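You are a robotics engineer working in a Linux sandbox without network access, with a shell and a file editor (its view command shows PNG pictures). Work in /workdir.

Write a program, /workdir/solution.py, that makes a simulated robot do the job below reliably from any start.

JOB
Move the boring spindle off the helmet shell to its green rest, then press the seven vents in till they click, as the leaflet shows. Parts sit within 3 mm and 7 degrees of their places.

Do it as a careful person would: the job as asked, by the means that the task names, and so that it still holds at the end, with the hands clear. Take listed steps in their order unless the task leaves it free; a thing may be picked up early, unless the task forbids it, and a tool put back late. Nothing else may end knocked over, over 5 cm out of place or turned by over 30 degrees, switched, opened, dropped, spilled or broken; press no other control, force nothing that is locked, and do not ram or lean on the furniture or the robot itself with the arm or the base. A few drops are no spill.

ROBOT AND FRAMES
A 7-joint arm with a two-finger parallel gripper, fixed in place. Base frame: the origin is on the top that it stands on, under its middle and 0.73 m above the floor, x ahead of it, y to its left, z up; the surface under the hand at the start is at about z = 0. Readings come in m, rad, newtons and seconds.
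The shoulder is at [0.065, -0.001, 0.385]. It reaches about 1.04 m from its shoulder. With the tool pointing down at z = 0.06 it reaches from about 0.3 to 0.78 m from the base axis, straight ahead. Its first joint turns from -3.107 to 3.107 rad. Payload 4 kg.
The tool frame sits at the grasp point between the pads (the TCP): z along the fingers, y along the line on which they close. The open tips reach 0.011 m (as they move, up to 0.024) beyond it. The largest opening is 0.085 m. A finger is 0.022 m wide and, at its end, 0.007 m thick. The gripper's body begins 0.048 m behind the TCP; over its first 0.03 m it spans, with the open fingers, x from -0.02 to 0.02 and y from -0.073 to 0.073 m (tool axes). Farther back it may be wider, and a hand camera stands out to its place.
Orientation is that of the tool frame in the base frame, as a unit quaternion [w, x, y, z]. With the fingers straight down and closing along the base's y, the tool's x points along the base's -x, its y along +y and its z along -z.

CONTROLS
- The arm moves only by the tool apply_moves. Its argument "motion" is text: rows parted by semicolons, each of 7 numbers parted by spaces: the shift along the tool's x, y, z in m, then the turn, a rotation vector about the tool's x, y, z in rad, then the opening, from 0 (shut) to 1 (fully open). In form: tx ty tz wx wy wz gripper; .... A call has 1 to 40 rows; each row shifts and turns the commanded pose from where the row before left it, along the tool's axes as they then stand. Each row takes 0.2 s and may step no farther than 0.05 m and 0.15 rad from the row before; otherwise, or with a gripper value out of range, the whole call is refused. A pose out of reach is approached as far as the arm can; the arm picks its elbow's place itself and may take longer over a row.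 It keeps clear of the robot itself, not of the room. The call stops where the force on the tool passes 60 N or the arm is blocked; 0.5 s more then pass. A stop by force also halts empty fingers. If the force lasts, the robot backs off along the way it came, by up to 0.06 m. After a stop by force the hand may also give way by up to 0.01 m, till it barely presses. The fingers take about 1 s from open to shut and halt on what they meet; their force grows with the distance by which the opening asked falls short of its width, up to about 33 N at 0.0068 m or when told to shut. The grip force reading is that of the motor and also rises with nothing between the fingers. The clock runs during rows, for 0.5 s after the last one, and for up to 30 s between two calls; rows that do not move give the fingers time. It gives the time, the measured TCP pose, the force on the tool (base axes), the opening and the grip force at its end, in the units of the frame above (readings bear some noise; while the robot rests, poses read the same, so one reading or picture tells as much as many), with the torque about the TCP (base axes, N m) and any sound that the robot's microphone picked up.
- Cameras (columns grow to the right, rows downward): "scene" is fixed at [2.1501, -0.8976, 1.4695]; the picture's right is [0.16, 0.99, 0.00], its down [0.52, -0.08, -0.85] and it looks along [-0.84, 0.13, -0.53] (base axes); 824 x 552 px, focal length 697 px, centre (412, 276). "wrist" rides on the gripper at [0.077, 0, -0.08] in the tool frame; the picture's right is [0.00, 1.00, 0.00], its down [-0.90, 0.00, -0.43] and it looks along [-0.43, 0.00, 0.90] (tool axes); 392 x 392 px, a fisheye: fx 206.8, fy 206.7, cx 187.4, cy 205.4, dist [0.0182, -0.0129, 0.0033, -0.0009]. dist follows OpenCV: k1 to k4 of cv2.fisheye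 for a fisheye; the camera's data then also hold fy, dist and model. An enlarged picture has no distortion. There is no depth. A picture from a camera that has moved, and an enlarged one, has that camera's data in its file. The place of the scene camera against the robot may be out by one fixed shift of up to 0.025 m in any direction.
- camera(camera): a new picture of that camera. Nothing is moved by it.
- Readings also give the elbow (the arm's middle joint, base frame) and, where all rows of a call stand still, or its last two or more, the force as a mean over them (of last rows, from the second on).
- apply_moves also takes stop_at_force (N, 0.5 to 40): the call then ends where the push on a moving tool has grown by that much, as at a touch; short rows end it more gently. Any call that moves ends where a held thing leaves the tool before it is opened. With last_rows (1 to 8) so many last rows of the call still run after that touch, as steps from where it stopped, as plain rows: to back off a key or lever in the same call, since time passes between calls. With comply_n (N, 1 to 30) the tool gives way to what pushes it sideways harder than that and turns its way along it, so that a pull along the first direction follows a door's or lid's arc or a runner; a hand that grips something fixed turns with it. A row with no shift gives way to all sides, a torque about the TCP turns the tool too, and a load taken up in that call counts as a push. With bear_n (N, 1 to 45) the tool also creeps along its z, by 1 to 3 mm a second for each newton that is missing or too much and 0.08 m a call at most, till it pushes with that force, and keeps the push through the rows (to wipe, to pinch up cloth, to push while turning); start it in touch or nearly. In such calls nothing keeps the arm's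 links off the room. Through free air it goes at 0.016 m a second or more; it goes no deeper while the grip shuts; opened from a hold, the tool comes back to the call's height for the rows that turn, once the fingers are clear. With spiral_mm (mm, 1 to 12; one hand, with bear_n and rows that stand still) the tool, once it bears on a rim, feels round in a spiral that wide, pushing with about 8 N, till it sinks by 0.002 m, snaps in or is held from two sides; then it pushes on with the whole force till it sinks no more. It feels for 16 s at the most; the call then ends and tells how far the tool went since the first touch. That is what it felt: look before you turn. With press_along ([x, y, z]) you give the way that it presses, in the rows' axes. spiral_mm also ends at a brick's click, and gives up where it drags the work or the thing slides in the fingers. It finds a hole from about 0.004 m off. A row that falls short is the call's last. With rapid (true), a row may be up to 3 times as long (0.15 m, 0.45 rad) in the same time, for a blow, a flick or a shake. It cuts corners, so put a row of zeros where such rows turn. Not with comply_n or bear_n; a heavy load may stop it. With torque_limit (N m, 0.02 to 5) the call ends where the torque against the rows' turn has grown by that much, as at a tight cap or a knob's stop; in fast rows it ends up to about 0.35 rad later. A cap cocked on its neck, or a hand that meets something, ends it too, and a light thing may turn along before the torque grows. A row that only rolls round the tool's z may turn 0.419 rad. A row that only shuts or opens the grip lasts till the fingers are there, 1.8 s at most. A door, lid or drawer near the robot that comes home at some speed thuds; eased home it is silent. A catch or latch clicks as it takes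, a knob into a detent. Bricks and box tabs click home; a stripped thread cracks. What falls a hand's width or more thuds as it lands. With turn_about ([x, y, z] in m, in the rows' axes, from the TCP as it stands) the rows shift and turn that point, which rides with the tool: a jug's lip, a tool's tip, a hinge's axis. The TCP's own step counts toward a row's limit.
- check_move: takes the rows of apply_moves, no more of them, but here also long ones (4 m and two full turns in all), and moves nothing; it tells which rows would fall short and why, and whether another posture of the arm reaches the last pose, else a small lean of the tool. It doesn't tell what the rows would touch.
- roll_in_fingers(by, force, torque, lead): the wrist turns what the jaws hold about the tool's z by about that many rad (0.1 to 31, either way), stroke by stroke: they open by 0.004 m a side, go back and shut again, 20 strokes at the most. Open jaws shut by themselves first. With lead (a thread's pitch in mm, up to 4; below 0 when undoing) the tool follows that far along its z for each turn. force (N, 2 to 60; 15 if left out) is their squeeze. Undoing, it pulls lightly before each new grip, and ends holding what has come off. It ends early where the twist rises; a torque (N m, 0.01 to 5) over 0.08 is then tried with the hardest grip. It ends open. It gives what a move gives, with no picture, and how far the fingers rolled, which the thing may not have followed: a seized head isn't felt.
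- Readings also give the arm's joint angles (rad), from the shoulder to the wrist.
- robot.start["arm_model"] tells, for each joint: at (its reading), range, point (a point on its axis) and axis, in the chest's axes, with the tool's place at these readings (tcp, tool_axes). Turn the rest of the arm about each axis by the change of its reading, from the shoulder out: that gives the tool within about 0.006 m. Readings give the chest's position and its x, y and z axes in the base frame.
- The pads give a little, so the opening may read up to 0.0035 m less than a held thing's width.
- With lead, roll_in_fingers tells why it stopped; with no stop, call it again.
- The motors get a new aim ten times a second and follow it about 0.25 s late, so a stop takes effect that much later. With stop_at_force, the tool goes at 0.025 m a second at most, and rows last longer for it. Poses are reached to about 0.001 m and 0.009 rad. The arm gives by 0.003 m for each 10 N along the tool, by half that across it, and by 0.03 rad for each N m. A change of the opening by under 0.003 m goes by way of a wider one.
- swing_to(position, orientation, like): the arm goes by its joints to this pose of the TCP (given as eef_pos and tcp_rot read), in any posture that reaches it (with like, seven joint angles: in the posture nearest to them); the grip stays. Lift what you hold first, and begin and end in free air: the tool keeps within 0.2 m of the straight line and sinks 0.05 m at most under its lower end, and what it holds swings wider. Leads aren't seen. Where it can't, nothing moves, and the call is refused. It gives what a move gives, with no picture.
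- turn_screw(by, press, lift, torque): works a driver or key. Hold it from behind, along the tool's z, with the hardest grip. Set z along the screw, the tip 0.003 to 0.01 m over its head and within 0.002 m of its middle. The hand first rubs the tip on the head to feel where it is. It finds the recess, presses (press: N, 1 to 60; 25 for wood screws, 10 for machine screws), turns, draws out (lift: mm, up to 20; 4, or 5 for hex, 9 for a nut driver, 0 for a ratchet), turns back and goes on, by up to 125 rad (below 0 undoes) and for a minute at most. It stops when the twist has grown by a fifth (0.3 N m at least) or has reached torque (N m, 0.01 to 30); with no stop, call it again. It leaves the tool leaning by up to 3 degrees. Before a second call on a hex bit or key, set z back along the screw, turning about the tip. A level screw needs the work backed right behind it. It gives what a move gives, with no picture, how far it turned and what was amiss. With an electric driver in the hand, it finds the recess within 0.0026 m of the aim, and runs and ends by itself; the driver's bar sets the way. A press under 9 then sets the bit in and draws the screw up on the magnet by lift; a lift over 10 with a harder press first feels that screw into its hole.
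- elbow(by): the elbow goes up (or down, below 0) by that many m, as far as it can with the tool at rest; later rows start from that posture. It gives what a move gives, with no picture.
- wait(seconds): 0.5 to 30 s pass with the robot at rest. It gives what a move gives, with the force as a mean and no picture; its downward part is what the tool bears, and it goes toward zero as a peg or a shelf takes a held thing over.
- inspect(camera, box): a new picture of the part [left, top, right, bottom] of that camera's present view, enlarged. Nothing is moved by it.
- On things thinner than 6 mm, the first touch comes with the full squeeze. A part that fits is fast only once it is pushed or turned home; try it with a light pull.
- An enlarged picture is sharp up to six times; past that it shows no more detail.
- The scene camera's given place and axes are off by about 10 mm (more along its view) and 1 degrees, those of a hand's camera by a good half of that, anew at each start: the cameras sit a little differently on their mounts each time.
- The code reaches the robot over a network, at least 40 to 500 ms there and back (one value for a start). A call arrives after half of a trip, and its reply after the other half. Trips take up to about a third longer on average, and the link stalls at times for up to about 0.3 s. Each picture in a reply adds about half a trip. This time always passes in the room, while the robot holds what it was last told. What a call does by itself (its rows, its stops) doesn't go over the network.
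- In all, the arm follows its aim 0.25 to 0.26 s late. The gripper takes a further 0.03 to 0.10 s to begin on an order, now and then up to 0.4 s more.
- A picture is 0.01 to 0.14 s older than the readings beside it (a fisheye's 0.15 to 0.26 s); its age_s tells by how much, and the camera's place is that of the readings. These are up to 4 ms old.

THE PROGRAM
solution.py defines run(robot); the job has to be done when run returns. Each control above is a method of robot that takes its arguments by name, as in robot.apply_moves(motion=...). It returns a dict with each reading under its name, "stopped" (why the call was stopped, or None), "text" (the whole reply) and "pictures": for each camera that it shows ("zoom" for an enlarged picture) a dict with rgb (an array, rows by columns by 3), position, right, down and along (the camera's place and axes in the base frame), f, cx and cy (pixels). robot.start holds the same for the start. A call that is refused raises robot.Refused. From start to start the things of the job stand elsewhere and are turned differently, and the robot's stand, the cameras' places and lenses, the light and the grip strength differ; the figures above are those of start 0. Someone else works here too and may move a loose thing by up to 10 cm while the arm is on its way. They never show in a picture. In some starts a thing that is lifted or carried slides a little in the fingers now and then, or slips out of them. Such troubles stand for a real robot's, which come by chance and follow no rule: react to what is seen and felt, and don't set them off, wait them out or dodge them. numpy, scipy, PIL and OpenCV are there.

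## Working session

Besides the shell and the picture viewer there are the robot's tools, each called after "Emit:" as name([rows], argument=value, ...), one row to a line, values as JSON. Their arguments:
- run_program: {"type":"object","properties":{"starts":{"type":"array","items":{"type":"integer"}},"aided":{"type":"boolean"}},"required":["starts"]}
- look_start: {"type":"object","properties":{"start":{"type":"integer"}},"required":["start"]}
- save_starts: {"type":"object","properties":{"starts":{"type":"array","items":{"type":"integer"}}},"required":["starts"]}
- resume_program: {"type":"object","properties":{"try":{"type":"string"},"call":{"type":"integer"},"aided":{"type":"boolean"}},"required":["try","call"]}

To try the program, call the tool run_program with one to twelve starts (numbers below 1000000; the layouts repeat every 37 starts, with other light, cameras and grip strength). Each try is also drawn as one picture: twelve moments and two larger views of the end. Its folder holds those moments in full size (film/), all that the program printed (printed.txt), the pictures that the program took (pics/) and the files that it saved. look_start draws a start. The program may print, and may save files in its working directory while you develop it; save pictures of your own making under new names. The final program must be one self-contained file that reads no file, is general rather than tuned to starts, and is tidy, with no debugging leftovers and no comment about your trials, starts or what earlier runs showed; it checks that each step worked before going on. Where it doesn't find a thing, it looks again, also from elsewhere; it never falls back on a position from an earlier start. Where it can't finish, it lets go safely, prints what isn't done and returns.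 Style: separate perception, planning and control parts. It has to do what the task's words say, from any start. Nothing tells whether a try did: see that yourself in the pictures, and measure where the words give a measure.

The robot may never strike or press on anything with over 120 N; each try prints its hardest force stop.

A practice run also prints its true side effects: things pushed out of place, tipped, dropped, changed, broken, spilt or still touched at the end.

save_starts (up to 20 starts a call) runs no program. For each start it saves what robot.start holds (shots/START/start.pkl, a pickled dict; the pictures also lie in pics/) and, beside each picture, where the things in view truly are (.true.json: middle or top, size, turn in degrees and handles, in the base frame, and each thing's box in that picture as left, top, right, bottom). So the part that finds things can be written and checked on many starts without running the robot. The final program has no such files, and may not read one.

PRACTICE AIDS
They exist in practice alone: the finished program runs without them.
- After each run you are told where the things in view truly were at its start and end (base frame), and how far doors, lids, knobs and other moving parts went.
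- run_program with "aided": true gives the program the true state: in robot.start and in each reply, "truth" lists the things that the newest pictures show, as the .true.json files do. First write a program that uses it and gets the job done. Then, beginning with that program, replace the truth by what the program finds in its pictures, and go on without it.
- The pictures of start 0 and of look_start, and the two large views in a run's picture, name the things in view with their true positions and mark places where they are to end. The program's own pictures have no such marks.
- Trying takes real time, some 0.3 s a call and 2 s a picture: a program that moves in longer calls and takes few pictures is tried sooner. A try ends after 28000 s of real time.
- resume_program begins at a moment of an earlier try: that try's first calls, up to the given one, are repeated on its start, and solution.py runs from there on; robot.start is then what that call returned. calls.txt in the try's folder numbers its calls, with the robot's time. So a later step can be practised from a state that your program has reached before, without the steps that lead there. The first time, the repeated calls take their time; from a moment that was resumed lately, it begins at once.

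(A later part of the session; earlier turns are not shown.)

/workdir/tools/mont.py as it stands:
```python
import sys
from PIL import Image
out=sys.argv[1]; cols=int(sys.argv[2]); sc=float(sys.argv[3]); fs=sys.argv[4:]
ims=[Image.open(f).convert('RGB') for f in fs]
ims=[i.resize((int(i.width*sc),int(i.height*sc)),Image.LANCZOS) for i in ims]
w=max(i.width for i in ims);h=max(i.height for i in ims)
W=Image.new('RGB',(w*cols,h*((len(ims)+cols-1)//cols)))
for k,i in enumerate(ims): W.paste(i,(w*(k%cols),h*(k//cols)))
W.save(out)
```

View /workdir/view/a.png

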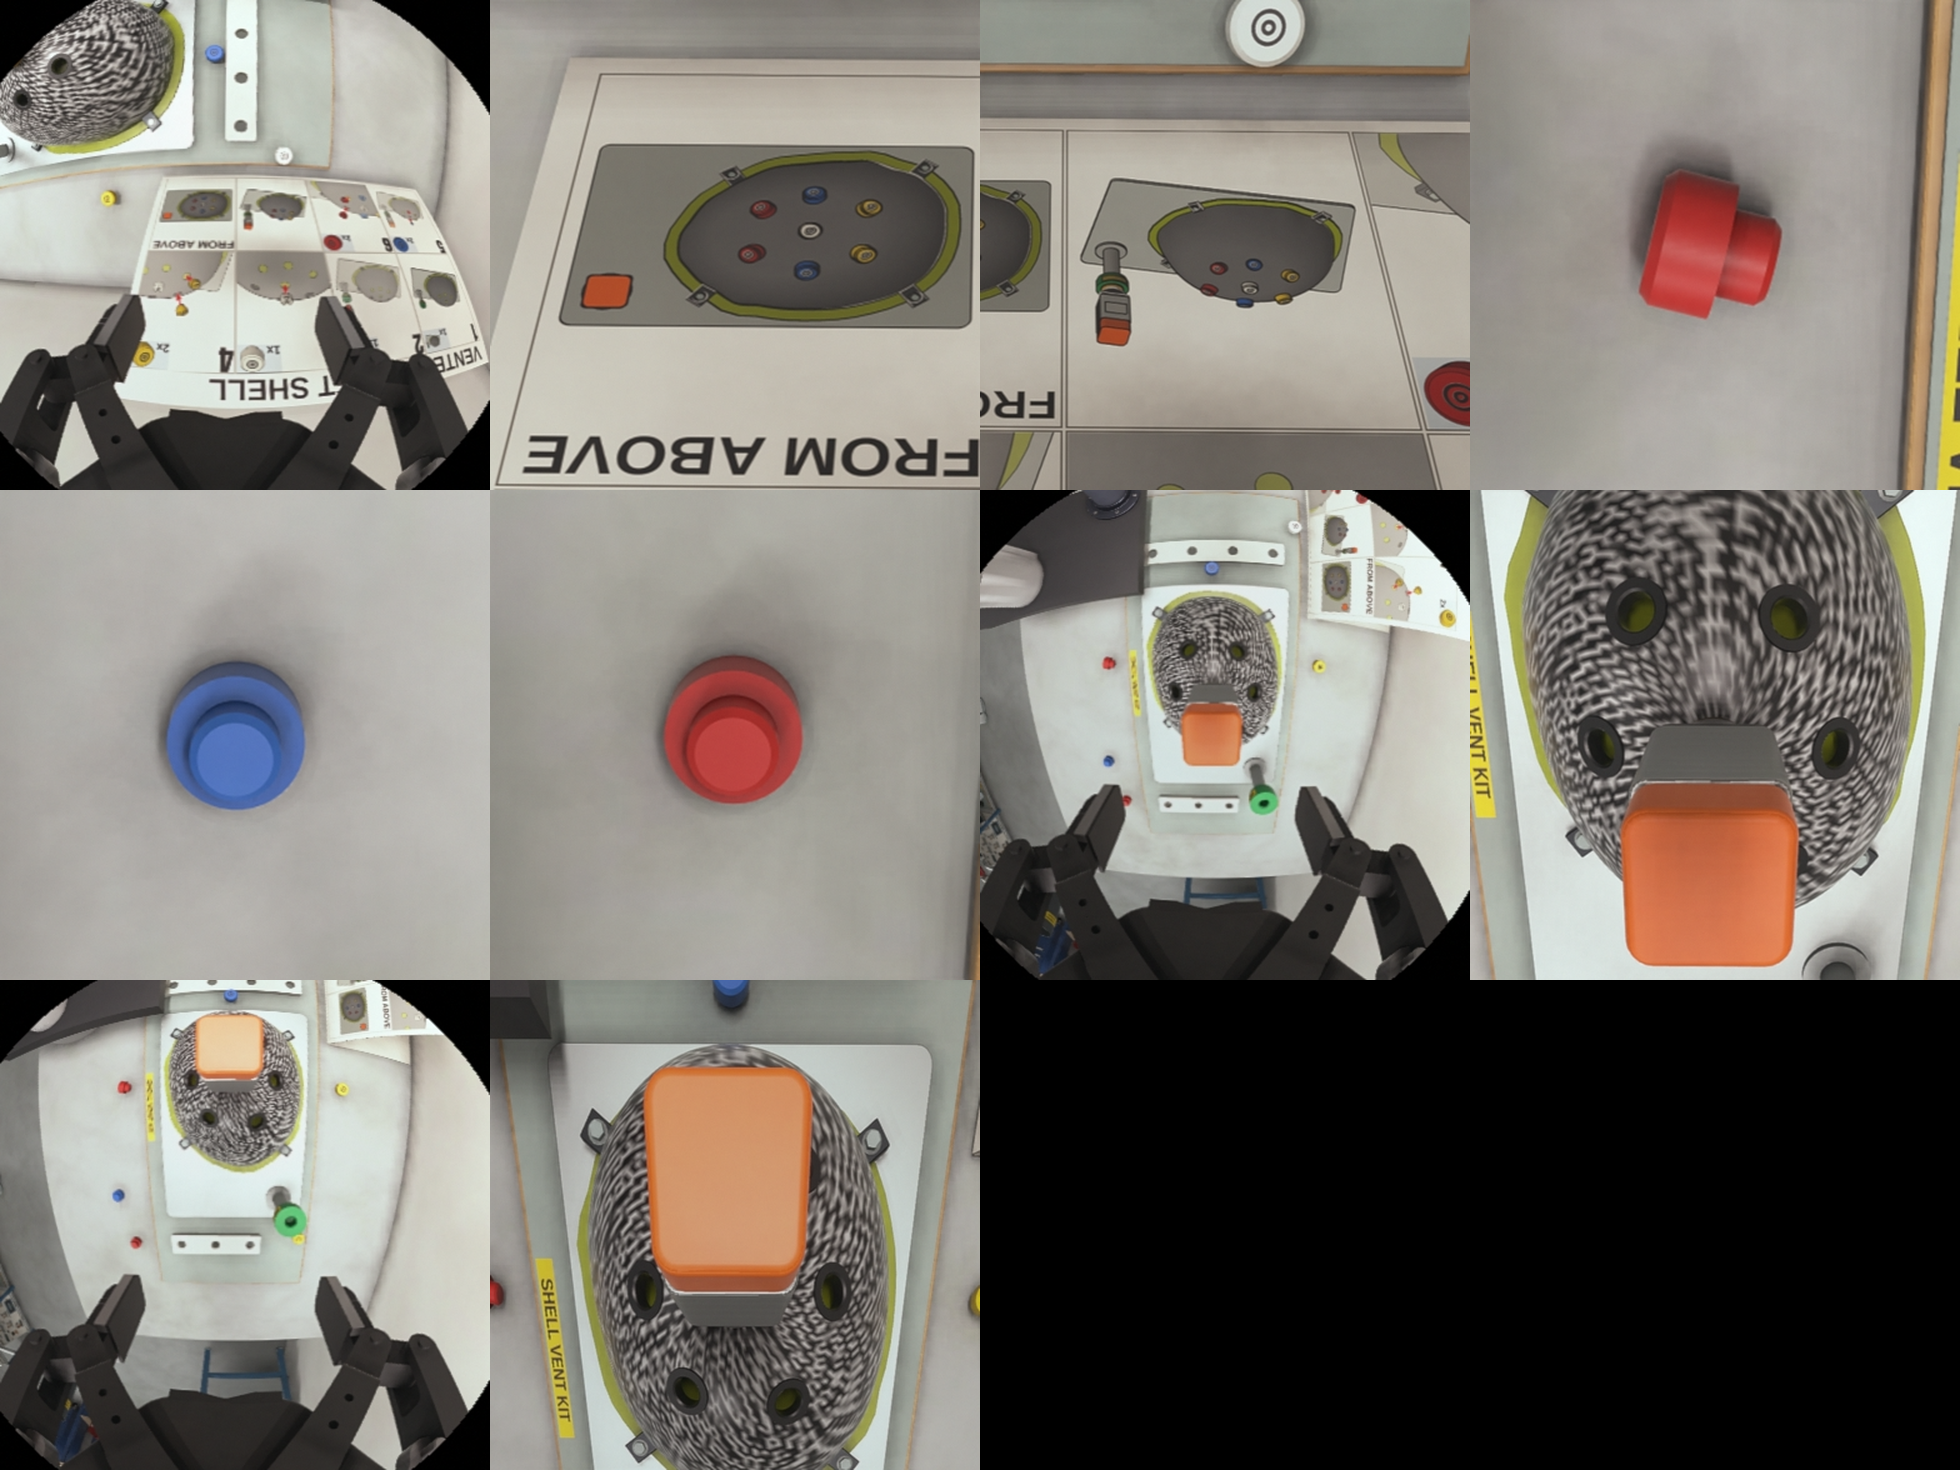

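View /workdir/runs/005_start3/film.png

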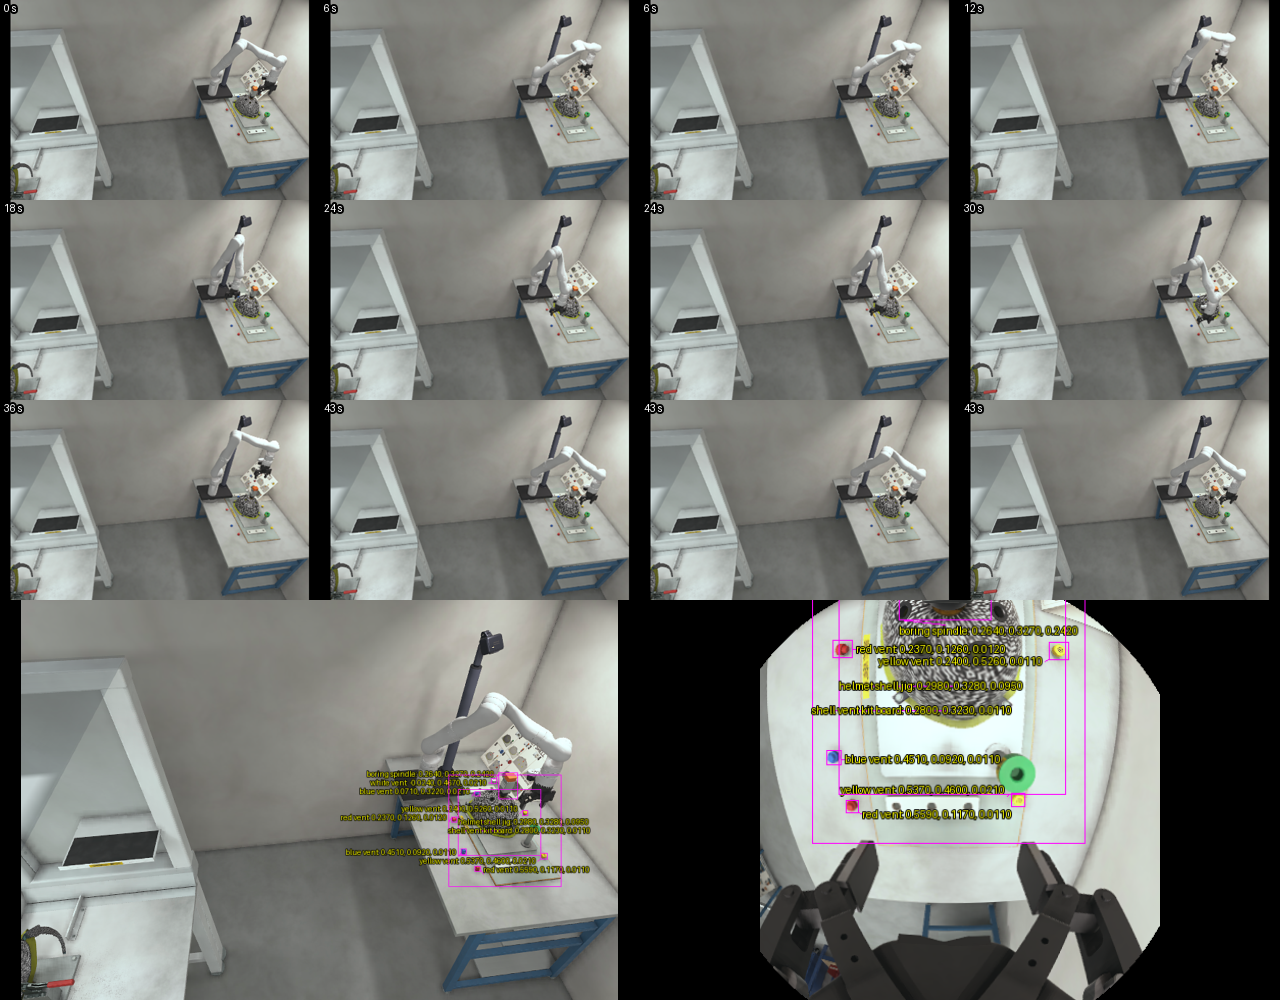

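```bash
cd /workdir; python3 - <<'E'
import pickle
for s in range(37):
    d=pickle.load(open(f'shots/{s}/start.pkl','rb')); w=d['pictures']['wrist']; m=d['arm_model']
    import numpy as np
    R=np.diag([-1,1,-1.]); 
    print(s,d['joint angles'],m['point'][0],d['chest position'],w['f'],w['cx'],w['cy'],w['dist'],(R@(w['position']-d['eef_pos'])).round(4),w['rgb'].shape,d['pictures']['scene']['rgb'].shape)
from PIL import Image
W=Image.new('RGB',(420*5,400*4))
import json
for k,i in enumerate([0,1,2,3,4,5,7,8,9,12,13,14,19,21,23,24,26,31,33,36]):
    d=pickle.load(open(f'shots/{i}/start.pkl','rb')); p=d['pictures']['scene']
    P=np.array([0.2,0.05,0.3])-p['position']; u=p['f']*(P@p['right'])/(P@p['along'])+p['cx']; v=p['f']*(P@p['down'])/(P@p['along'])+p['cy']
    h=0.62*p['f']/(P@p['along'])
    W.paste(Image.fromarray(p['rgb']).crop((int(u-h*1.05),int(v-h),int(u+h*1.05),int(v+h))).resize((420,400),Image.LANCZOS),(420*(k%5),400*(k//5)))
W.save('view/a.png')
E
```

```text
0 [1.463, 0.126, -0.024, 1.504, 0.003, 1.51, 1.655] [0.06, 0.0, -0.1283] [-0.0, 0.0, 0.3848] 206.8 187.4 205.4 [ 0.0182 -0.0129  0.0033 -0.0009] [ 0.0768 -0.0004 -0.0799] (392, 392, 3) (552, 824, 3)
1 [-0.552, 0.33, 0.339, 1.312, -0.106, 1.517, -2.264] [0.06, 0.0, -0.1283] [0.0001, -0.0001, 0.3847] 206.8 187.4 205.4 [ 0.0182 -0.0129  0.0033 -0.0009] [ 0.0768  0.0001 -0.0799] (392, 392, 3) (552, 824, 3)
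2 [0.346, 0.232, 0.714, 1.44, -0.152, 1.525, -2.78] [0.06, 0.0, -0.1283] [0.0002, -0.0001, 0.3848] 206.8 187.4 205.4 [ 0.0182 -0.0129  0.0033 -0.0009] [ 0.0774  0.0002 -0.0798] (392, 392, 3) (552, 824, 3)
3 [0.291, 0.466, -0.408, 1.162, 0.18, 1.548, 2.477] [0.06, 0.0, -0.1283] [-0.0001, 0.0, 0.3847] 206.8 187.4 205.4 [ 0.0182 -0.0129  0.0033 -0.0009] [ 0.0762  0.0001 -0.0797] (392, 392, 3) (552, 824, 3)
4 [1.159, 0.197, -0.031, 1.456, 0.005, 1.489, 1.951] [0.06, 0.0, -0.1283] [0.0, -0.0001, 0.3846] 206.8 187.4 205.4 [ 0.0182 -0.0129  0.0033 -0.0009] [ 0.077  -0.0002 -0.0799] (392, 392, 3) (552, 824, 3)
5 [-0.86, 0.323, 0.108, 1.407, -0.035, 1.414, -2.173] [0.06, 0.0, -0.1283] [0.0002, -0.0001, 0.3849] 206.8 187.4 205.4 [ 0.0182 -0.0129  0.0033 -0.0009] [ 0.0764  0.0001 -0.0796] (392, 392, 3) (552, 824, 3)
6 [-0.787, 0.234, 0.429, 1.328, -0.096, 1.6, -1.939] [0.06, 0.0, -0.1283] [0.0, -0.0, 0.3849] 206.8 187.4 205.4 [ 0.0182 -0.0129  0.0033 -0.0009] [ 0.0766 -0.0006 -0.0796] (392, 392, 3) (552, 824, 3)
7 [2.1, -0.372, 1.314, 1.597, 0.36, 1.637, 2.363] [0.06, 0.0, -0.1283] [-0.0, 0.0002, 0.3847] 206.8 187.4 205.4 [ 0.0182 -0.0129  0.0033 -0.0009] [ 0.0767 -0.0002 -0.0801] (392, 392, 3) (552, 824, 3)
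8 [-0.152, 0.293, -0.764, 1.319, 0.201, 1.607, 2.557] [0.06, 0.0, -0.1283] [-0.0001, -0.0, 0.3846] 206.8 187.4 205.4 [ 0.0182 -0.0129  0.0033 -0.0009] [ 0.0774  0.     -0.0798] (392, 392, 3) (552, 824, 3)
9 [0.082, 0.22, 0.543, 1.335, -0.113, 1.616, -2.695] [0.06, 0.0, -0.1283] [-0.0001, -0.0, 0.3848] 206.8 187.4 205.4 [ 0.0182 -0.0129  0.0033 -0.0009] [ 0.0773 -0.0005 -0.0798] (392, 392, 3) (552, 824, 3)
10 [-0.583, 0.031, 0.091, 1.447, -0.003, 1.663, -2.468] [0.06, 0.0, -0.1283] [-0.0001, 0.0, 0.3847] 206.8 187.4 205.4 [ 0.0182 -0.0129  0.0033 -0.0009] [ 0.0771  0.0005 -0.0795] (392, 392, 3) (552, 824, 3)
11 [-0.454, 0.145, 0.44, 1.382, -0.063, 1.627, -2.255] [0.06, 0.0, -0.1283] [-0.0, 0.0001, 0.3846] 206.8 187.4 205.4 [ 0.0182 -0.0129  0.0033 -0.0009] [ 0.0768 -0.0005 -0.0797] (392, 392, 3) (552, 824, 3)
12 [-0.852, 0.654, -1.496, 1.494, 0.653, 1.585, 2.527] [0.06, 0.0, -0.1283] [-0.0001, 0.0001, 0.3847] 206.8 187.4 205.4 [ 0.0182 -0.0129  0.0033 -0.0009] [ 0.0773  0.0002 -0.0794] (392, 392, 3) (552, 824, 3)
13 [0.941, 0.614, 1.665, 1.557, -0.613, 1.635, -2.442] [0.06, 0.0, -0.1283] [-0.0, -0.0001, 0.3849] 206.8 187.4 205.4 [ 0.0182 -0.0129  0.0033 -0.0009] [ 0.0765 -0.0005 -0.0798] (392, 392, 3) (552, 824, 3)
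14 [1.044, 0.166, -0.564, 1.323, 0.089, 1.677, 1.552] [0.06, 0.0, -0.1283] [0.0, -0.0001, 0.3848] 206.8 187.4 205.4 [ 0.0182 -0.0129  0.0033 -0.0009] [ 0.0769  0.0007 -0.0798] (392, 392, 3) (552, 824, 3)
15 [-0.592, 0.482, -1.248, 1.508, 0.457, 1.48, 2.478] [0.06, 0.0, -0.1283] [-0.0001, 0.0001, 0.3848] 206.8 187.4 205.4 [ 0.0182 -0.0129  0.0033 -0.0009] [ 0.0774 -0.0001 -0.0799] (392, 392, 3) (552, 824, 3)
16 [2.089, -0.449, 1.271, 1.625, 0.428, 1.649, 2.328] [0.06, 0.0, -0.1283] [0.0001, -0.0, 0.3847] 206.8 187.4 205.4 [ 0.0182 -0.0129  0.0033 -0.0009] [ 0.0773  0.0004 -0.0798] (392, 392, 3) (552, 824, 3)
17 [0.12, 0.471, -0.574, 1.201, 0.25, 1.536, 2.489] [0.06, 0.0, -0.1283] [-0.0001, 0.0002, 0.3849] 206.8 187.4 205.4 [ 0.0182 -0.0129  0.0033 -0.0009] [ 0.0771 -0.0006 -0.0798] (392, 392, 3) (552, 824, 3)
18 [1.833, -0.66, 1.152, 1.695, 0.602, 1.721, 2.47] [0.06, 0.0, -0.1283] [-0.0001, 0.0002, 0.3848] 206.8 187.4 205.4 [ 0.0182 -0.0129  0.0033 -0.0009] [ 0.0766 -0.0001 -0.0798] (392, 392, 3) (552, 824, 3)
19 [1.026, 0.26, 0.08, 1.363, -0.021, 1.518, 2.194] [0.06, 0.0, -0.1283] [0.0002, -0.0, 0.3849] 206.8 187.4 205.4 [ 0.0182 -0.0129  0.0033 -0.0009] [ 0.0768  0.0001 -0.0797] (392, 392, 3) (552, 824, 3)
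20 [0.209, 0.248, -0.382, 1.215, 0.093, 1.695, 2.571] [0.06, 0.0, -0.1283] [-0.0001, 0.0001, 0.3849] 206.8 187.4 205.4 [ 0.0182 -0.0129  0.0033 -0.0009] [ 0.0778 -0.0002 -0.0794] (392, 392, 3) (552, 824, 3)
21 [-0.82, 0.456, -1.422, 1.386, 0.454, 1.672, 2.606] [0.06, 0.0, -0.1283] [-0.0002, 0.0, 0.3848] 206.8 187.4 205.4 [ 0.0182 -0.0129  0.0033 -0.0009] [ 0.0772  0.0005 -0.0794] (392, 392, 3) (552, 824, 3)
22 [1.306, 0.206, 0.066, 1.395, -0.014, 1.541, 1.901] [0.06, 0.0, -0.1283] [0.0, -0.0001, 0.3849] 206.8 187.4 205.4 [ 0.0182 -0.0129  0.0033 -0.0009] [ 0.0765  0.0008 -0.0781] (392, 392, 3) (552, 824, 3)
23 [-0.241, 0.244, 0.438, 1.531, -0.105, 1.391, -2.456] [0.06, 0.0, -0.1283] [0.0, 0.0001, 0.3849] 206.8 187.4 205.4 [ 0.0182 -0.0129  0.0033 -0.0009] [ 0.0765 -0.0003 -0.0798] (392, 392, 3) (552, 824, 3)
24 [0.49, 0.274, 0.89, 1.564, -0.215, 1.407, -2.726] [0.06, 0.0, -0.1283] [-0.0, -0.0001, 0.3848] 206.8 187.4 205.4 [ 0.0182 -0.0129  0.0033 -0.0009] [ 0.077   0.0002 -0.0799] (392, 392, 3) (552, 824, 3)
25 [-0.67, 0.243, 0.421, 1.333, -0.098, 1.587, -2.065] [0.06, 0.0, -0.1283] [0.0001, 0.0001, 0.3847] 206.8 187.4 205.4 [ 0.0182 -0.0129  0.0033 -0.0009] [ 0.0766 -0.0003 -0.0799] (392, 392, 3) (552, 824, 3)
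26 [-0.108, 0.323, -0.724, 1.257, 0.213, 1.637, 2.566] [0.06, 0.0, -0.1283] [-0.0, 0.0001, 0.3848] 206.8 187.4 205.4 [ 0.0182 -0.0129  0.0033 -0.0009] [ 0.0768  0.0002 -0.08  ] (392, 392, 3) (552, 824, 3)
27 [-0.66, 0.431, -1.241, 1.361, 0.407, 1.627, 2.616] [0.06, 0.0, -0.1283] [0.0, -0.0001, 0.3845] 206.8 187.4 205.4 [ 0.0182 -0.0129  0.0033 -0.0009] [ 0.0767  0.0002 -0.0797] (392, 392, 3) (552, 824, 3)
28 [0.784, 0.243, 0.059, 1.196, -0.014, 1.703, 2.414] [0.06, 0.0, -0.1283] [0.0001, -0.0001, 0.3847] 206.8 187.4 205.4 [ 0.0182 -0.0129  0.0033 -0.0009] [ 0.0775  0.0001 -0.0795] (392, 392, 3) (552, 824, 3)
29 [1.03, 0.063, 0.026, 1.485, -0.002, 1.593, 2.138] [0.06, 0.0, -0.1283] [-0.0, -0.0001, 0.3851] 206.8 187.4 205.4 [ 0.0182 -0.0129  0.0033 -0.0009] [ 0.0766  0.0004 -0.0802] (392, 392, 3) (552, 824, 3)
30 [1.33, 0.11, -0.019, 1.574, 0.002, 1.457, 1.794] [0.06, 0.0, -0.1283] [0.0001, -0.0001, 0.3847] 206.8 187.4 205.4 [ 0.0182 -0.0129  0.0033 -0.0009] [ 0.0773 -0.0002 -0.0798] (392, 392, 3) (552, 824, 3)
31 [-0.429, 0.365, -1.058, 1.37, 0.316, 1.585, 2.548] [0.06, 0.0, -0.1283] [0.0, 0.0002, 0.3849] 206.8 187.4 205.4 [ 0.0182 -0.0129  0.0033 -0.0009] [ 0.0771 -0.0005 -0.0798] (392, 392, 3) (552, 824, 3)
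32 [2.176, -0.689, 1.412, 1.581, 0.682, 1.662, 2.403] [0.06, 0.0, -0.1283] [0.0001, 0.0001, 0.3846] 206.8 187.4 205.4 [ 0.0182 -0.0129  0.0033 -0.0009] [ 0.0769  0.0007 -0.0798] (392, 392, 3) (552, 824, 3)
33 [1.185, 0.309, -0.07, 1.429, 0.021, 1.405, 1.887] [0.06, 0.0, -0.1283] [0.0001, 0.0001, 0.3847] 206.8 187.4 205.4 [ 0.0182 -0.0129  0.0033 -0.0009] [ 0.0765 -0.0003 -0.0797] (392, 392, 3) (552, 824, 3)
34 [-0.846, 0.257, 0.072, 1.424, -0.019, 1.461, -2.224] [0.06, 0.0, -0.1283] [0.0001, 0.0001, 0.3848] 206.8 187.4 205.4 [ 0.0182 -0.0129  0.0033 -0.0009] [ 0.0769  0.0002 -0.08  ] (392, 392, 3) (552, 824, 3)
35 [-0.862, 0.086, 0.401, 1.382, -0.033, 1.679, -1.883] [0.06, 0.0, -0.1283] [-0.0001, -0.0, 0.3848] 206.8 187.4 205.4 [ 0.0182 -0.0129  0.0033 -0.0009] [ 0.0761 -0.0002 -0.0797] (392, 392, 3) (552, 824, 3)
36 [2.065, -0.475, 1.25, 1.62, 0.452, 1.672, 2.339] [0.06, 0.0, -0.1283] [0.0001, -0.0, 0.385] 206.8 187.4 205.4 [ 0.0182 -0.0129  0.0033 -0.0009] [ 0.077   0.0008 -0.0798] (392, 392, 3) (552, 824, 3)
```

View /workdir/view/a.png

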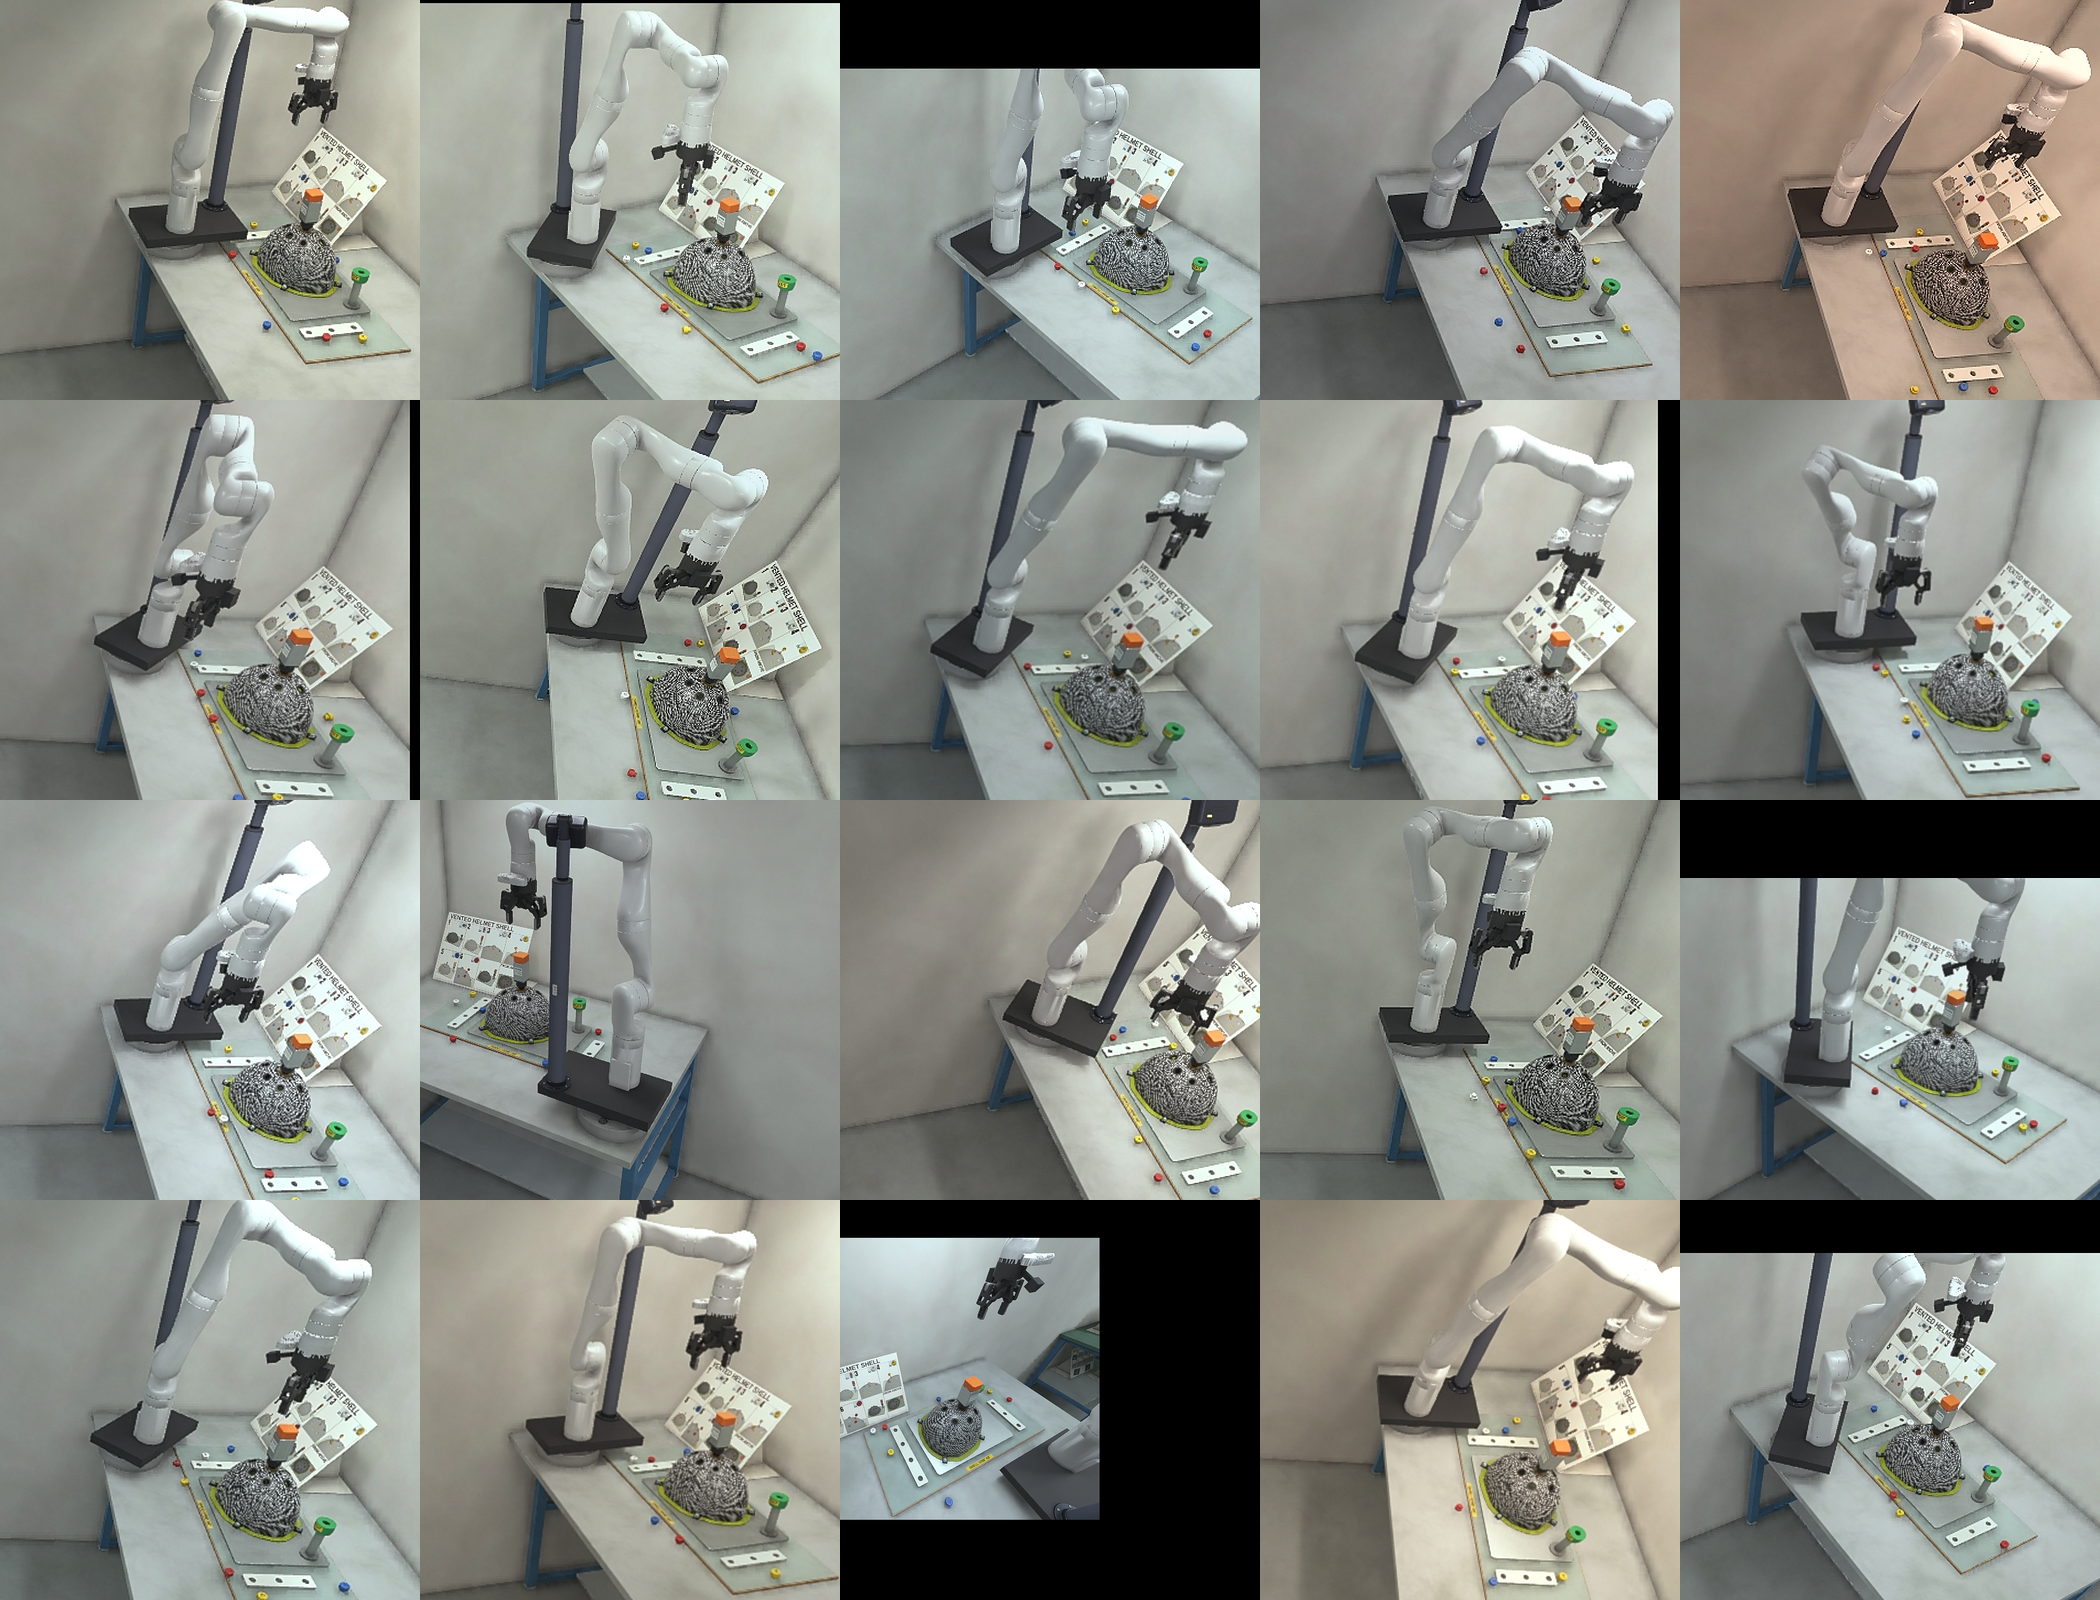

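```bash
cd /workdir; cat > tools/lib2.py <<'E'
import numpy as np, cv2, pickle
from scipy.spatial.transform import Rotation as Rot
np.set_printoptions(precision=4,suppress=True,linewidth=160)
def quat_R(q): return Rot.from_quat([q[1],q[2],q[3],q[0]]).as_matrix()
def R_quat(R):
    q=Rot.from_matrix(R).as_quat(); return [float(q[3]),float(q[0]),float(q[1]),float(q[2])]
def unit(v): v=np.asarray(v,float); return v/np.linalg.norm(v)
def rv(w): return Rot.from_rotvec(w).as_matrix()
def down(yaw,tilt=0):
    return rv([0,0,yaw])@np.diag([-1.,1,-1])@rv([0,tilt,0])
def project(pic,P):
    P=np.atleast_2d(P)-pic['position']
    x,y,z=P@pic['right'],P@pic['down'],P@pic['along']
    if pic.get('model')=='fisheye':
        r=np.hypot(x,y); th=np.arctan2(r,z); k=pic['dist']
        td=th*(1+k[0]*th**2+k[1]*th**4+k[2]*th**6+k[3]*th**8)
        s=td/np.maximum(r,1e-9)
        return np.c_[pic['f']*x*s+pic['cx'],pic['fy']*y*s+pic['cy']]
    return np.c_[pic['f']*x/z+pic['cx'],pic['f']*y/z+pic['cy']]
class Arm:
    def __init__(s,robot):
        s.r=robot; s.last=robot.start; s.g=1.0; s.pics=[]
    @property
    def p(s): return np.array(s.last['eef_pos'])
    @property
    def R(s): return quat_R(s.last['tcp_rot'])
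    def rows(s,p,R,g,step=0.045,ang=0.14):
        d=np.asarray(p)-s.p; w=Rot.from_matrix(s.R.T@R).as_rotvec()
        n=max(1,int(np.ceil(max(np.linalg.norm(d)/step,np.linalg.norm(w)/ang))))
        out=[];Rc=s.R.copy()
        for i in range(n):
            out.append(list(Rc.T@d/n)+list(w/n)+[g]); Rc=Rc@rv(w/n)
        return out
    def txt(s,rows): return ';'.join(' '.join(f'{x:.6f}' for x in r) for r in rows)
    def send(s,rows,**kw):
        s.last=s.r.apply_moves(motion=s.txt(rows),**kw); return s.last
    def go(s,p,R=None,g=None,step=0.045,ang=0.14,**kw):
        R=s.R if R is None else R; s.g=s.g if g is None else g
        rows=s.rows(p,R,s.g,step,ang)
        for i in range(0,len(rows),40): s.send(rows[i:i+40],**kw)
        print('go',np.round(p,4),'err',((s.p-p)*1000).round(1),(Rot.from_matrix(R.T@s.R).as_rotvec()*1000).round(0),s.last['stopped'],s.last['contact_force'],s.last['joint angles'],s.last['time_s'])
        return s.last
    def grip(s,g):
        s.g=g; s.send([[0]*6+[g]]); print('grip',s.last['gripper_width'],s.last['grip_force'],s.last['stopped']); return s.last
    def snap(s,tag=''):
        p=s.r.camera(camera='wrist')['pictures']['wrist']; s.keep(p,tag); return p
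    def keep(s,p,tag):
        p=dict(p); p['tool']=(s.p,s.R); p['tag']=tag; p['width']=s.last['gripper_width']; s.pics.append(p); pickle.dump(s.pics,open('pics.pkl','wb'))
    def zoom(s,P,half,tag=''):
        R,p=s.R,s.p
        w=dict(s.r.start['pictures']['wrist']); w['position']=p+R@[0.077,0,-0.08]; w['right']=R@[0,1,0]; w['down']=R@[-0.9027,0,-0.4302]; w['along']=R@[-0.4302,0,0.9027]
        u=np.clip(project(w,P)[0],half,392-half)
        r=s.r.inspect(camera='wrist',box=[int(u[0]-half),int(u[1]-half),int(u[0]+half),int(u[1]+half)])
        s.keep(r['pictures']['zoom'],tag); return r['pictures']['zoom']
    def scene(s,P,half):
        w=s.r.start['pictures']['scene']; u=project(w,P)[0]; h=half*w['f']/np.linalg.norm(P-w['position'])
        return s.r.inspect(camera='scene',box=[int(max(0,u[0]-h*1.5)),int(max(0,u[1]-h)),int(min(824,u[0]+h*1.5)),int(min(552,u[1]+h))])
E
cat tools/lib2.py > solution.py; cat >> solution.py <<'E'
def run(robot):
    a=Arm(robot)
    T=robot.start['truth']
    sp=[t for t in T if 'spindle' in t['name']][0]
    c=np.array(sp['centre']); yaw=np.radians(sp['yaw'])
    Rj=rv([0,0,yaw])
    J=lambda x,y,z: np.r_[c[:2],0]+Rj@np.array([x,y,z])
    R=down(0)
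    p=J(0,0,0.42)
    for i in range(4): a.go(p,R)
    for i in range(3): print(a.send([[0]*6+[1]])['eef_pos'],a.last['tcp_rot'])
    for i in range(6): print(a.send([[0.0003,0,0,0,0,0,1]])['eef_pos'],a.last['tcp_rot'])
    for i in range(6): print(a.send([[-0.0003,0,0,0,0,0,1]])['eef_pos'],a.last['tcp_rot'])
    for i in range(3):
        print(a.send([[0.04,0,0,0,0,0,1]])['eef_pos'],a.last['tcp_rot'])
        print(a.send([[-0.04,0,0,0,0,0,1]])['eef_pos'],a.last['tcp_rot'])
    print(robot.check_move(motion='0.3 0 0.3 0 0 0 1'))
    print(robot.check_move(motion='0 0 0.02 0 0 0 1; 0 0 0 0 0 1.5 1; 0 0 0 0 0 -3 1'))
    a.scene(a.p+[0,0,0.1],0.15)
    for y in (0,1.2,2.4):
      for P,z in (((0,0),0.37),((0.2,0.0),0.33)):
        R=down(y)
        r=robot.swing_to(position=list(J(*P,z+0.0)),orientation=R_quat(R)); a.last=r; print(r['text'].replace('\n',' | '))
        a.snap()
        if P[0]==0: a.zoom(J(0,0,0.17),75,'helmet'); a.zoom(J(-0.24,0,0.02),70,'rack4')
        else: a.zoom(J(0.24,0.05,0.06),70,'rack3')
E
```

```text
(no output)
```

Emit:
run_program(starts=[8], aided=true)

```text
start 8: the program ran to its end; ended at 48 s after 49 calls; force stops 0; side effects: none; picture: runs/006_start8/film.png
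truly, at the start (base frame, m): boring spindle middle [0.453, 0.01, 0.242], turned -45.0 degrees; red vent middle [0.18, 0.082, 0.021], turned -72.0 degrees; blue vent middle [0.756, -0.18, 0.021], turned 81.0 degrees; yellow vent middle [0.254, 0.241, 0.021], turned -76.0 degrees; yellow vent middle [0.687, -0.3, 0.021], turned 90.0 degrees; blue vent middle [0.406, 0.235, 0.021], turned -58.0 degrees; red vent middle [0.393, -0.218, 0.011], turned 89.0 degrees; white vent middle [0.307, 0.262, 0.021], turned 20.0 degrees
truly, at the end (base frame, m): boring spindle middle [0.451, 0.02, 0.244], turned -44.0 degrees; red vent middle [0.18, 0.082, 0.021], turned -72.0 degrees; blue vent middle [0.756, -0.18, 0.021], turned 81.0 degrees; yellow vent middle [0.687, -0.3, 0.021], turned 90.0 degrees; blue vent middle [0.406, 0.235, 0.021], turned -58.0 degrees; red vent middle [0.393, -0.218, 0.011], turned 89.0 degrees; white vent middle [0.307, 0.262, 0.021], turned 20.0 degrees; helmet shell jig middle [0.478, -0.014, 0.095], turned -45.0 degrees; shell vent kit board middle [0.462, -0.005, 0.011], turned -45.0 degrees
 'foot_top_z': [0.0, 0.022]}], 'pictures': {}}
time_s: 23.1 | eef_pos: [0.4532, 0.0095, 0.3694] | tcp_rot: [-0.001, 0.001, 1.0, -0.002] | contact_force: [-0.8, -1.6, -0.5] | ft_torque: [-0.03, -0.06, 0.01] | gripper_width: 0.0852 | grip_force: 0.1 | joint angles: [-0.796, 0.517, -1.244, 1.674, 0.504, 1.325, 2.601] | elbow: [0.1953, -0.149, 0.7536] | chest position: [-0.0001, -0.0, 0.3846] | chest axes: [[1.0, 0.0, 0.0], [0.0, 1.0, 0.0], [0.0, 0.0, 1.0]]
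time_s: 25.4 | eef_pos: [0.5949, -0.131, 0.3298] | tcp_rot: [0.0, 0.001, 1.0, 0.0] | contact_force: [-0.4, -0.3, -0.2] | ft_torque: [-0.02, 0.01, 0.01] | gripper_width: 0.0852 | grip_force: 0.0 | joint angles: [-0.763, 0.974, -1.326, 1.187, 0.932, 1.595, 2.782] | elbow: [0.3029, -0.2438, 0.627] | chest position: [-0.0001, -0.0, 0.3846] | chest axes: [[1.0, -0.0001, 0.0], [0.0001, 1.0, 0.0], [0.0, 0.0, 1.0]]
time_s: 39.6 | eef_pos: [0.4535, 0.0099, 0.3702] | tcp_rot: [0.0, -0.564, 0.826, -0.001] | contact_force: [-0.4, 0.5, 0.8] | ft_torque: [0.0, 0.0, 0.0] | gripper_width: 0.0852 | grip_force: 0.0 | joint angles: [0.459, 0.255, 0.557, 1.716, -0.141, 1.21, -1.81] | elbow: [0.1609, 0.0424, 0.7934] | chest position: [-0.0001, -0.0, 0.3846] | chest axes: [[1.0, 0.0, 0.0], [0.0, 1.0, 0.0], [0.0, 0.0, 1.0]]
time_s: 42.2 | eef_pos: [0.5946, -0.1314, 0.33] | tcp_rot: [-0.001, -0.564, 0.826, -0.002] | contact_force: [-0.2, -0.1, 0.3] | ft_torque: [0.0, -0.01, -0.02] | gripper_width: 0.0852 | grip_force: 0.0 | joint angles: [-0.012, 0.646, 0.433, 1.23, -0.26, 1.318, -1.511] | elbow: [0.3133, -0.0079, 0.7183] | chest position: [-0.0001, -0.0, 0.3846] | chest axes: [[1.0, 0.0, 0.0], [0.0, 1.0, 0.0], [0.0, 0.0, 1.0]]
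time_s: 45.2 | eef_pos: [0.4529, 0.01, 0.3701] | tcp_rot: [-0.002, 0.932, -0.362, 0.0] | contact_force: [-0.1, -0.8, -0.6] | ft_torque: [0.01, -0.03, 0.0] | gripper_width: 0.0852 | grip_force: 0.0 | joint angles: [-0.18, 0.253, -0.253, 1.695, 0.065, 1.201, -0.831] | elbow: [0.1629, -0.0209, 0.7952] | chest position: [-0.0001, -0.0, 0.3846] | chest axes: [[1.0, 0.0, 0.0], [0.0, 1.0, 0.0], [0.0, 0.0, 1.0]]
time_s: 47.6 | eef_pos: [0.5941, -0.132, 0.3296] | tcp_rot: [0.001, 0.932, -0.362, 0.0] | contact_force: [-0.7, 0.5, 0.1] | ft_torque: [0.02, -0.04, -0.01] | gripper_width: 0.0852 | grip_force: 0.0 | joint angles: [-0.213, 0.628, 0.058, 1.218, -0.033, 1.295, -0.471] | elbow: [0.3006, -0.0602, 0.7258] | chest position: [-0.0001, -0.0, 0.3846] | chest axes: [[1.0, 0.0, 0.0], [0.0, 1.0, 0.0], [0.0, 0.0, 1.0]]
```

```bash
cd /workdir; cut -c1-420 runs/006_start8/printed.txt | head -32; ls runs/006_start8 runs/006_start8/pics | head -80; python3 tools/mont.py view/a.png 5 1 $(ls runs/006_start8/pics/*.png | grep -v 000_ | tail -n +2)
```

```text
go [0.453 0.01  0.42 ] err [ 0.1  0.2 -0.3] [-2.  0.  0.] None [0.3, -0.1, -1.1] [-0.501, 0.272, -0.686, 1.562, 0.173, 1.37, 2.939] 1.6
go [0.453 0.01  0.42 ] err [ 0.   0.3 -0.3] [0. 0. 0.] None [0.6, -0.2, -0.4] [-0.501, 0.272, -0.686, 1.564, 0.175, 1.368, 2.939] 2.4
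go [0.453 0.01  0.42 ] err [-0.6 -0.4  0.8] [0. 0. 0.] None [0.8, 0.7, -1.1] [-0.503, 0.269, -0.686, 1.564, 0.173, 1.37, 2.943] 3.2
go [0.453 0.01  0.42 ] err [ 0.   0.3 -0.2] [0. 0. 0.] None [-0.1, -0.5, -0.4] [-0.501, 0.272, -0.686, 1.564, 0.175, 1.368, 2.939] 4.0
[0.453, 0.0103, 0.42] [0.0, 0.0, 1.0, 0.0]
[0.453, 0.0103, 0.4199] [0.0, 0.0, 1.0, 0.0]
[0.453, 0.0103, 0.4199] [0.0, 0.0, 1.0, 0.0]
[0.453, 0.0103, 0.4199] [0.0, 0.0, 1.0, 0.0]
[0.453, 0.0103, 0.4199] [0.0, 0.0, 1.0, 0.0]
[0.4523, 0.0095, 0.4196] [0.0, 0.0, 1.0, 0.0]
[0.4523, 0.0095, 0.4197] [0.0, 0.0, 1.0, 0.0]
[0.4523, 0.0095, 0.4197] [0.0, 0.0, 1.0, 0.0]
[0.4523, 0.0095, 0.4197] [0.0, 0.0, 1.0, 0.0]
[0.4523, 0.0095, 0.4197] [0.0, 0.0, 1.0, 0.0]
[0.4523, 0.0095, 0.4197] [0.0, 0.0, 1.0, 0.0]
[0.4523, 0.0095, 0.4197] [0.0, 0.0, 1.0, 0.0]
[0.4523, 0.0095, 0.4197] [0.0, 0.0, 1.0, 0.0]
[0.4529, 0.0102, 0.4195] [0.0, 0.0, 1.0, 0.0]
[0.4529, 0.0102, 0.4195] [0.0, 0.0, 1.0, 0.0]
[0.4135, 0.0104, 0.4203] [0.002, 0.0, 1.0, 0.0]
[0.454, 0.0097, 0.4195] [-0.002, 0.0, 1.0, 0.001]
[0.413, 0.0116, 0.4193] [0.002, 0.0, 1.0, -0.001]
[0.4536, 0.011, 0.4191] [-0.002, 0.0, 1.0, 0.001]
[0.4128, 0.0108, 0.4186] [0.002, 0.0, 1.0, 0.0]
[0.454, 0.0113, 0.419] [-0.002, 0.0, 1.0, 0.001]
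{'stopped': None, 'text': 'would fall short: row 1 (row 1: joint 4 at its end (1 is at the shoulder); short by 0.136 m and 0.0 rad; no clear posture reaches the last pose from here; it does with the tool turned by [0.0, 0.524, 0.0] rad about the base axes)', 'would fall short': 'row 1 (row 1: joint 4 at its end (1 is at the shoulder); short by 0.136 m and 0.0 rad; no clear posture reaches the last pose from here; it 
{'stopped': None, 'text': 'would fall short: row 3 (row 3: joint 6, 7 at its end (1 is at the shoulder); short by 0.001 m and 0.384 rad; another posture of the arm reaches the last pose)', 'would fall short': 'row 3 (row 3: joint 6, 7 at its end (1 is at the shoulder); short by 0.001 m and 0.384 rad; another posture of the arm reaches the last pose)', 'truth': [{'name': 'boring spindle', 'centre': [0.453, 0.01, 0.242
time_s: 23.1 | eef_pos: [0.4532, 0.0095, 0.3694] | tcp_rot: [-0.001, 0.001, 1.0, -0.002] | contact_force: [-0.8, -1.6, -0.5] | ft_torque: [-0.03, -0.06, 0.01] | gripper_width: 0.0852 | grip_force: 0.1 | joint angles: [-0.796, 0.517, -1.244, 1.674, 0.504, 1.325, 2.601] | elbow: [0.1953, -0.149, 0.7536] | chest position: [-0.0001, -0.0, 0.3846] | chest axes: [[1.0, 0.0, 0.0], [0.0, 1.0, 0.0], [0.0, 0.0, 1.0]]
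time_s: 25.4 | eef_pos: [0.5949, -0.131, 0.3298] | tcp_rot: [0.0, 0.001, 1.0, 0.0] | contact_force: [-0.4, -0.3, -0.2] | ft_torque: [-0.02, 0.01, 0.01] | gripper_width: 0.0852 | grip_force: 0.0 | joint angles: [-0.763, 0.974, -1.326, 1.187, 0.932, 1.595, 2.782] | elbow: [0.3029, -0.2438, 0.627] | chest position: [-0.0001, -0.0, 0.3846] | chest axes: [[1.0, -0.0001, 0.0], [0.0001, 1.0, 0.0], [0.0, 0.0, 1.0]]
time_s: 39.6 | eef_pos: [0.4535, 0.0099, 0.3702] | tcp_rot: [0.0, -0.564, 0.826, -0.001] | contact_force: [-0.4, 0.5, 0.8] | ft_torque: [0.0, 0.0, 0.0] | gripper_width: 0.0852 | grip_force: 0.0 | joint angles: [0.459, 0.255, 0.557, 1.716, -0.141, 1.21, -1.81] | elbow: [0.1609, 0.0424, 0.7934] | chest position: [-0.0001, -0.0, 0.3846] | chest axes: [[1.0, 0.0, 0.0], [0.0, 1.0, 0.0], [0.0, 0.0, 1.0]]
time_s: 42.2 | eef_pos: [0.5946, -0.1314, 0.33] | tcp_rot: [-0.001, -0.564, 0.826, -0.002] | contact_force: [-0.2, -0.1, 0.3] | ft_torque: [0.0, -0.01, -0.02] | gripper_width: 0.0852 | grip_force: 0.0 | joint angles: [-0.012, 0.646, 0.433, 1.23, -0.26, 1.318, -1.511] | elbow: [0.3133, -0.0079, 0.7183] | chest position: [-0.0001, -0.0, 0.3846] | chest axes: [[1.0, 0.0, 0.0], [0.0, 1.0, 0.0], [0.0, 0.0, 1.0]]
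time_s: 45.2 | eef_pos: [0.4529, 0.01, 0.3701] | tcp_rot: [-0.002, 0.932, -0.362, 0.0] | contact_force: [-0.1, -0.8, -0.6] | ft_torque: [0.01, -0.03, 0.0] | gripper_width: 0.0852 | grip_force: 0.0 | joint angles: [-0.18, 0.253, -0.253, 1.695, 0.065, 1.201, -0.831] | elbow: [0.1629, -0.0209, 0.7952] | chest position: [-0.0001, -0.0, 0.3846] | chest axes: [[1.0, 0.0, 0.0], [0.0, 1.0, 0.0], [0.0, 0.0, 1.0]]
runs/006_start8:
calls.txt
film
film.png
pics
pics.pkl
printed.txt
solution.py

runs/006_start8/pics:
000_scene.json
000_scene.png
000_wrist.json
000_wrist.png
031_zoom.json
031_zoom.png
034_wrist.json
034_wrist.png
035_zoom.json
035_zoom.png
036_zoom.json
036_zoom.png
038_wrist.json
038_wrist.png
039_zoom.json
039_zoom.png
042_wrist.json
042_wrist.png
043_zoom.json
043_zoom.png
044_zoom.json
044_zoom.png
046_wrist.json
046_wrist.png
047_zoom.json
047_zoom.png
050_wrist.json
050_wrist.png
051_zoom.json
051_zoom.png
052_zoom.json
052_zoom.png
054_wrist.json
054_wrist.png
055_zoom.json
055_zoom.png
```

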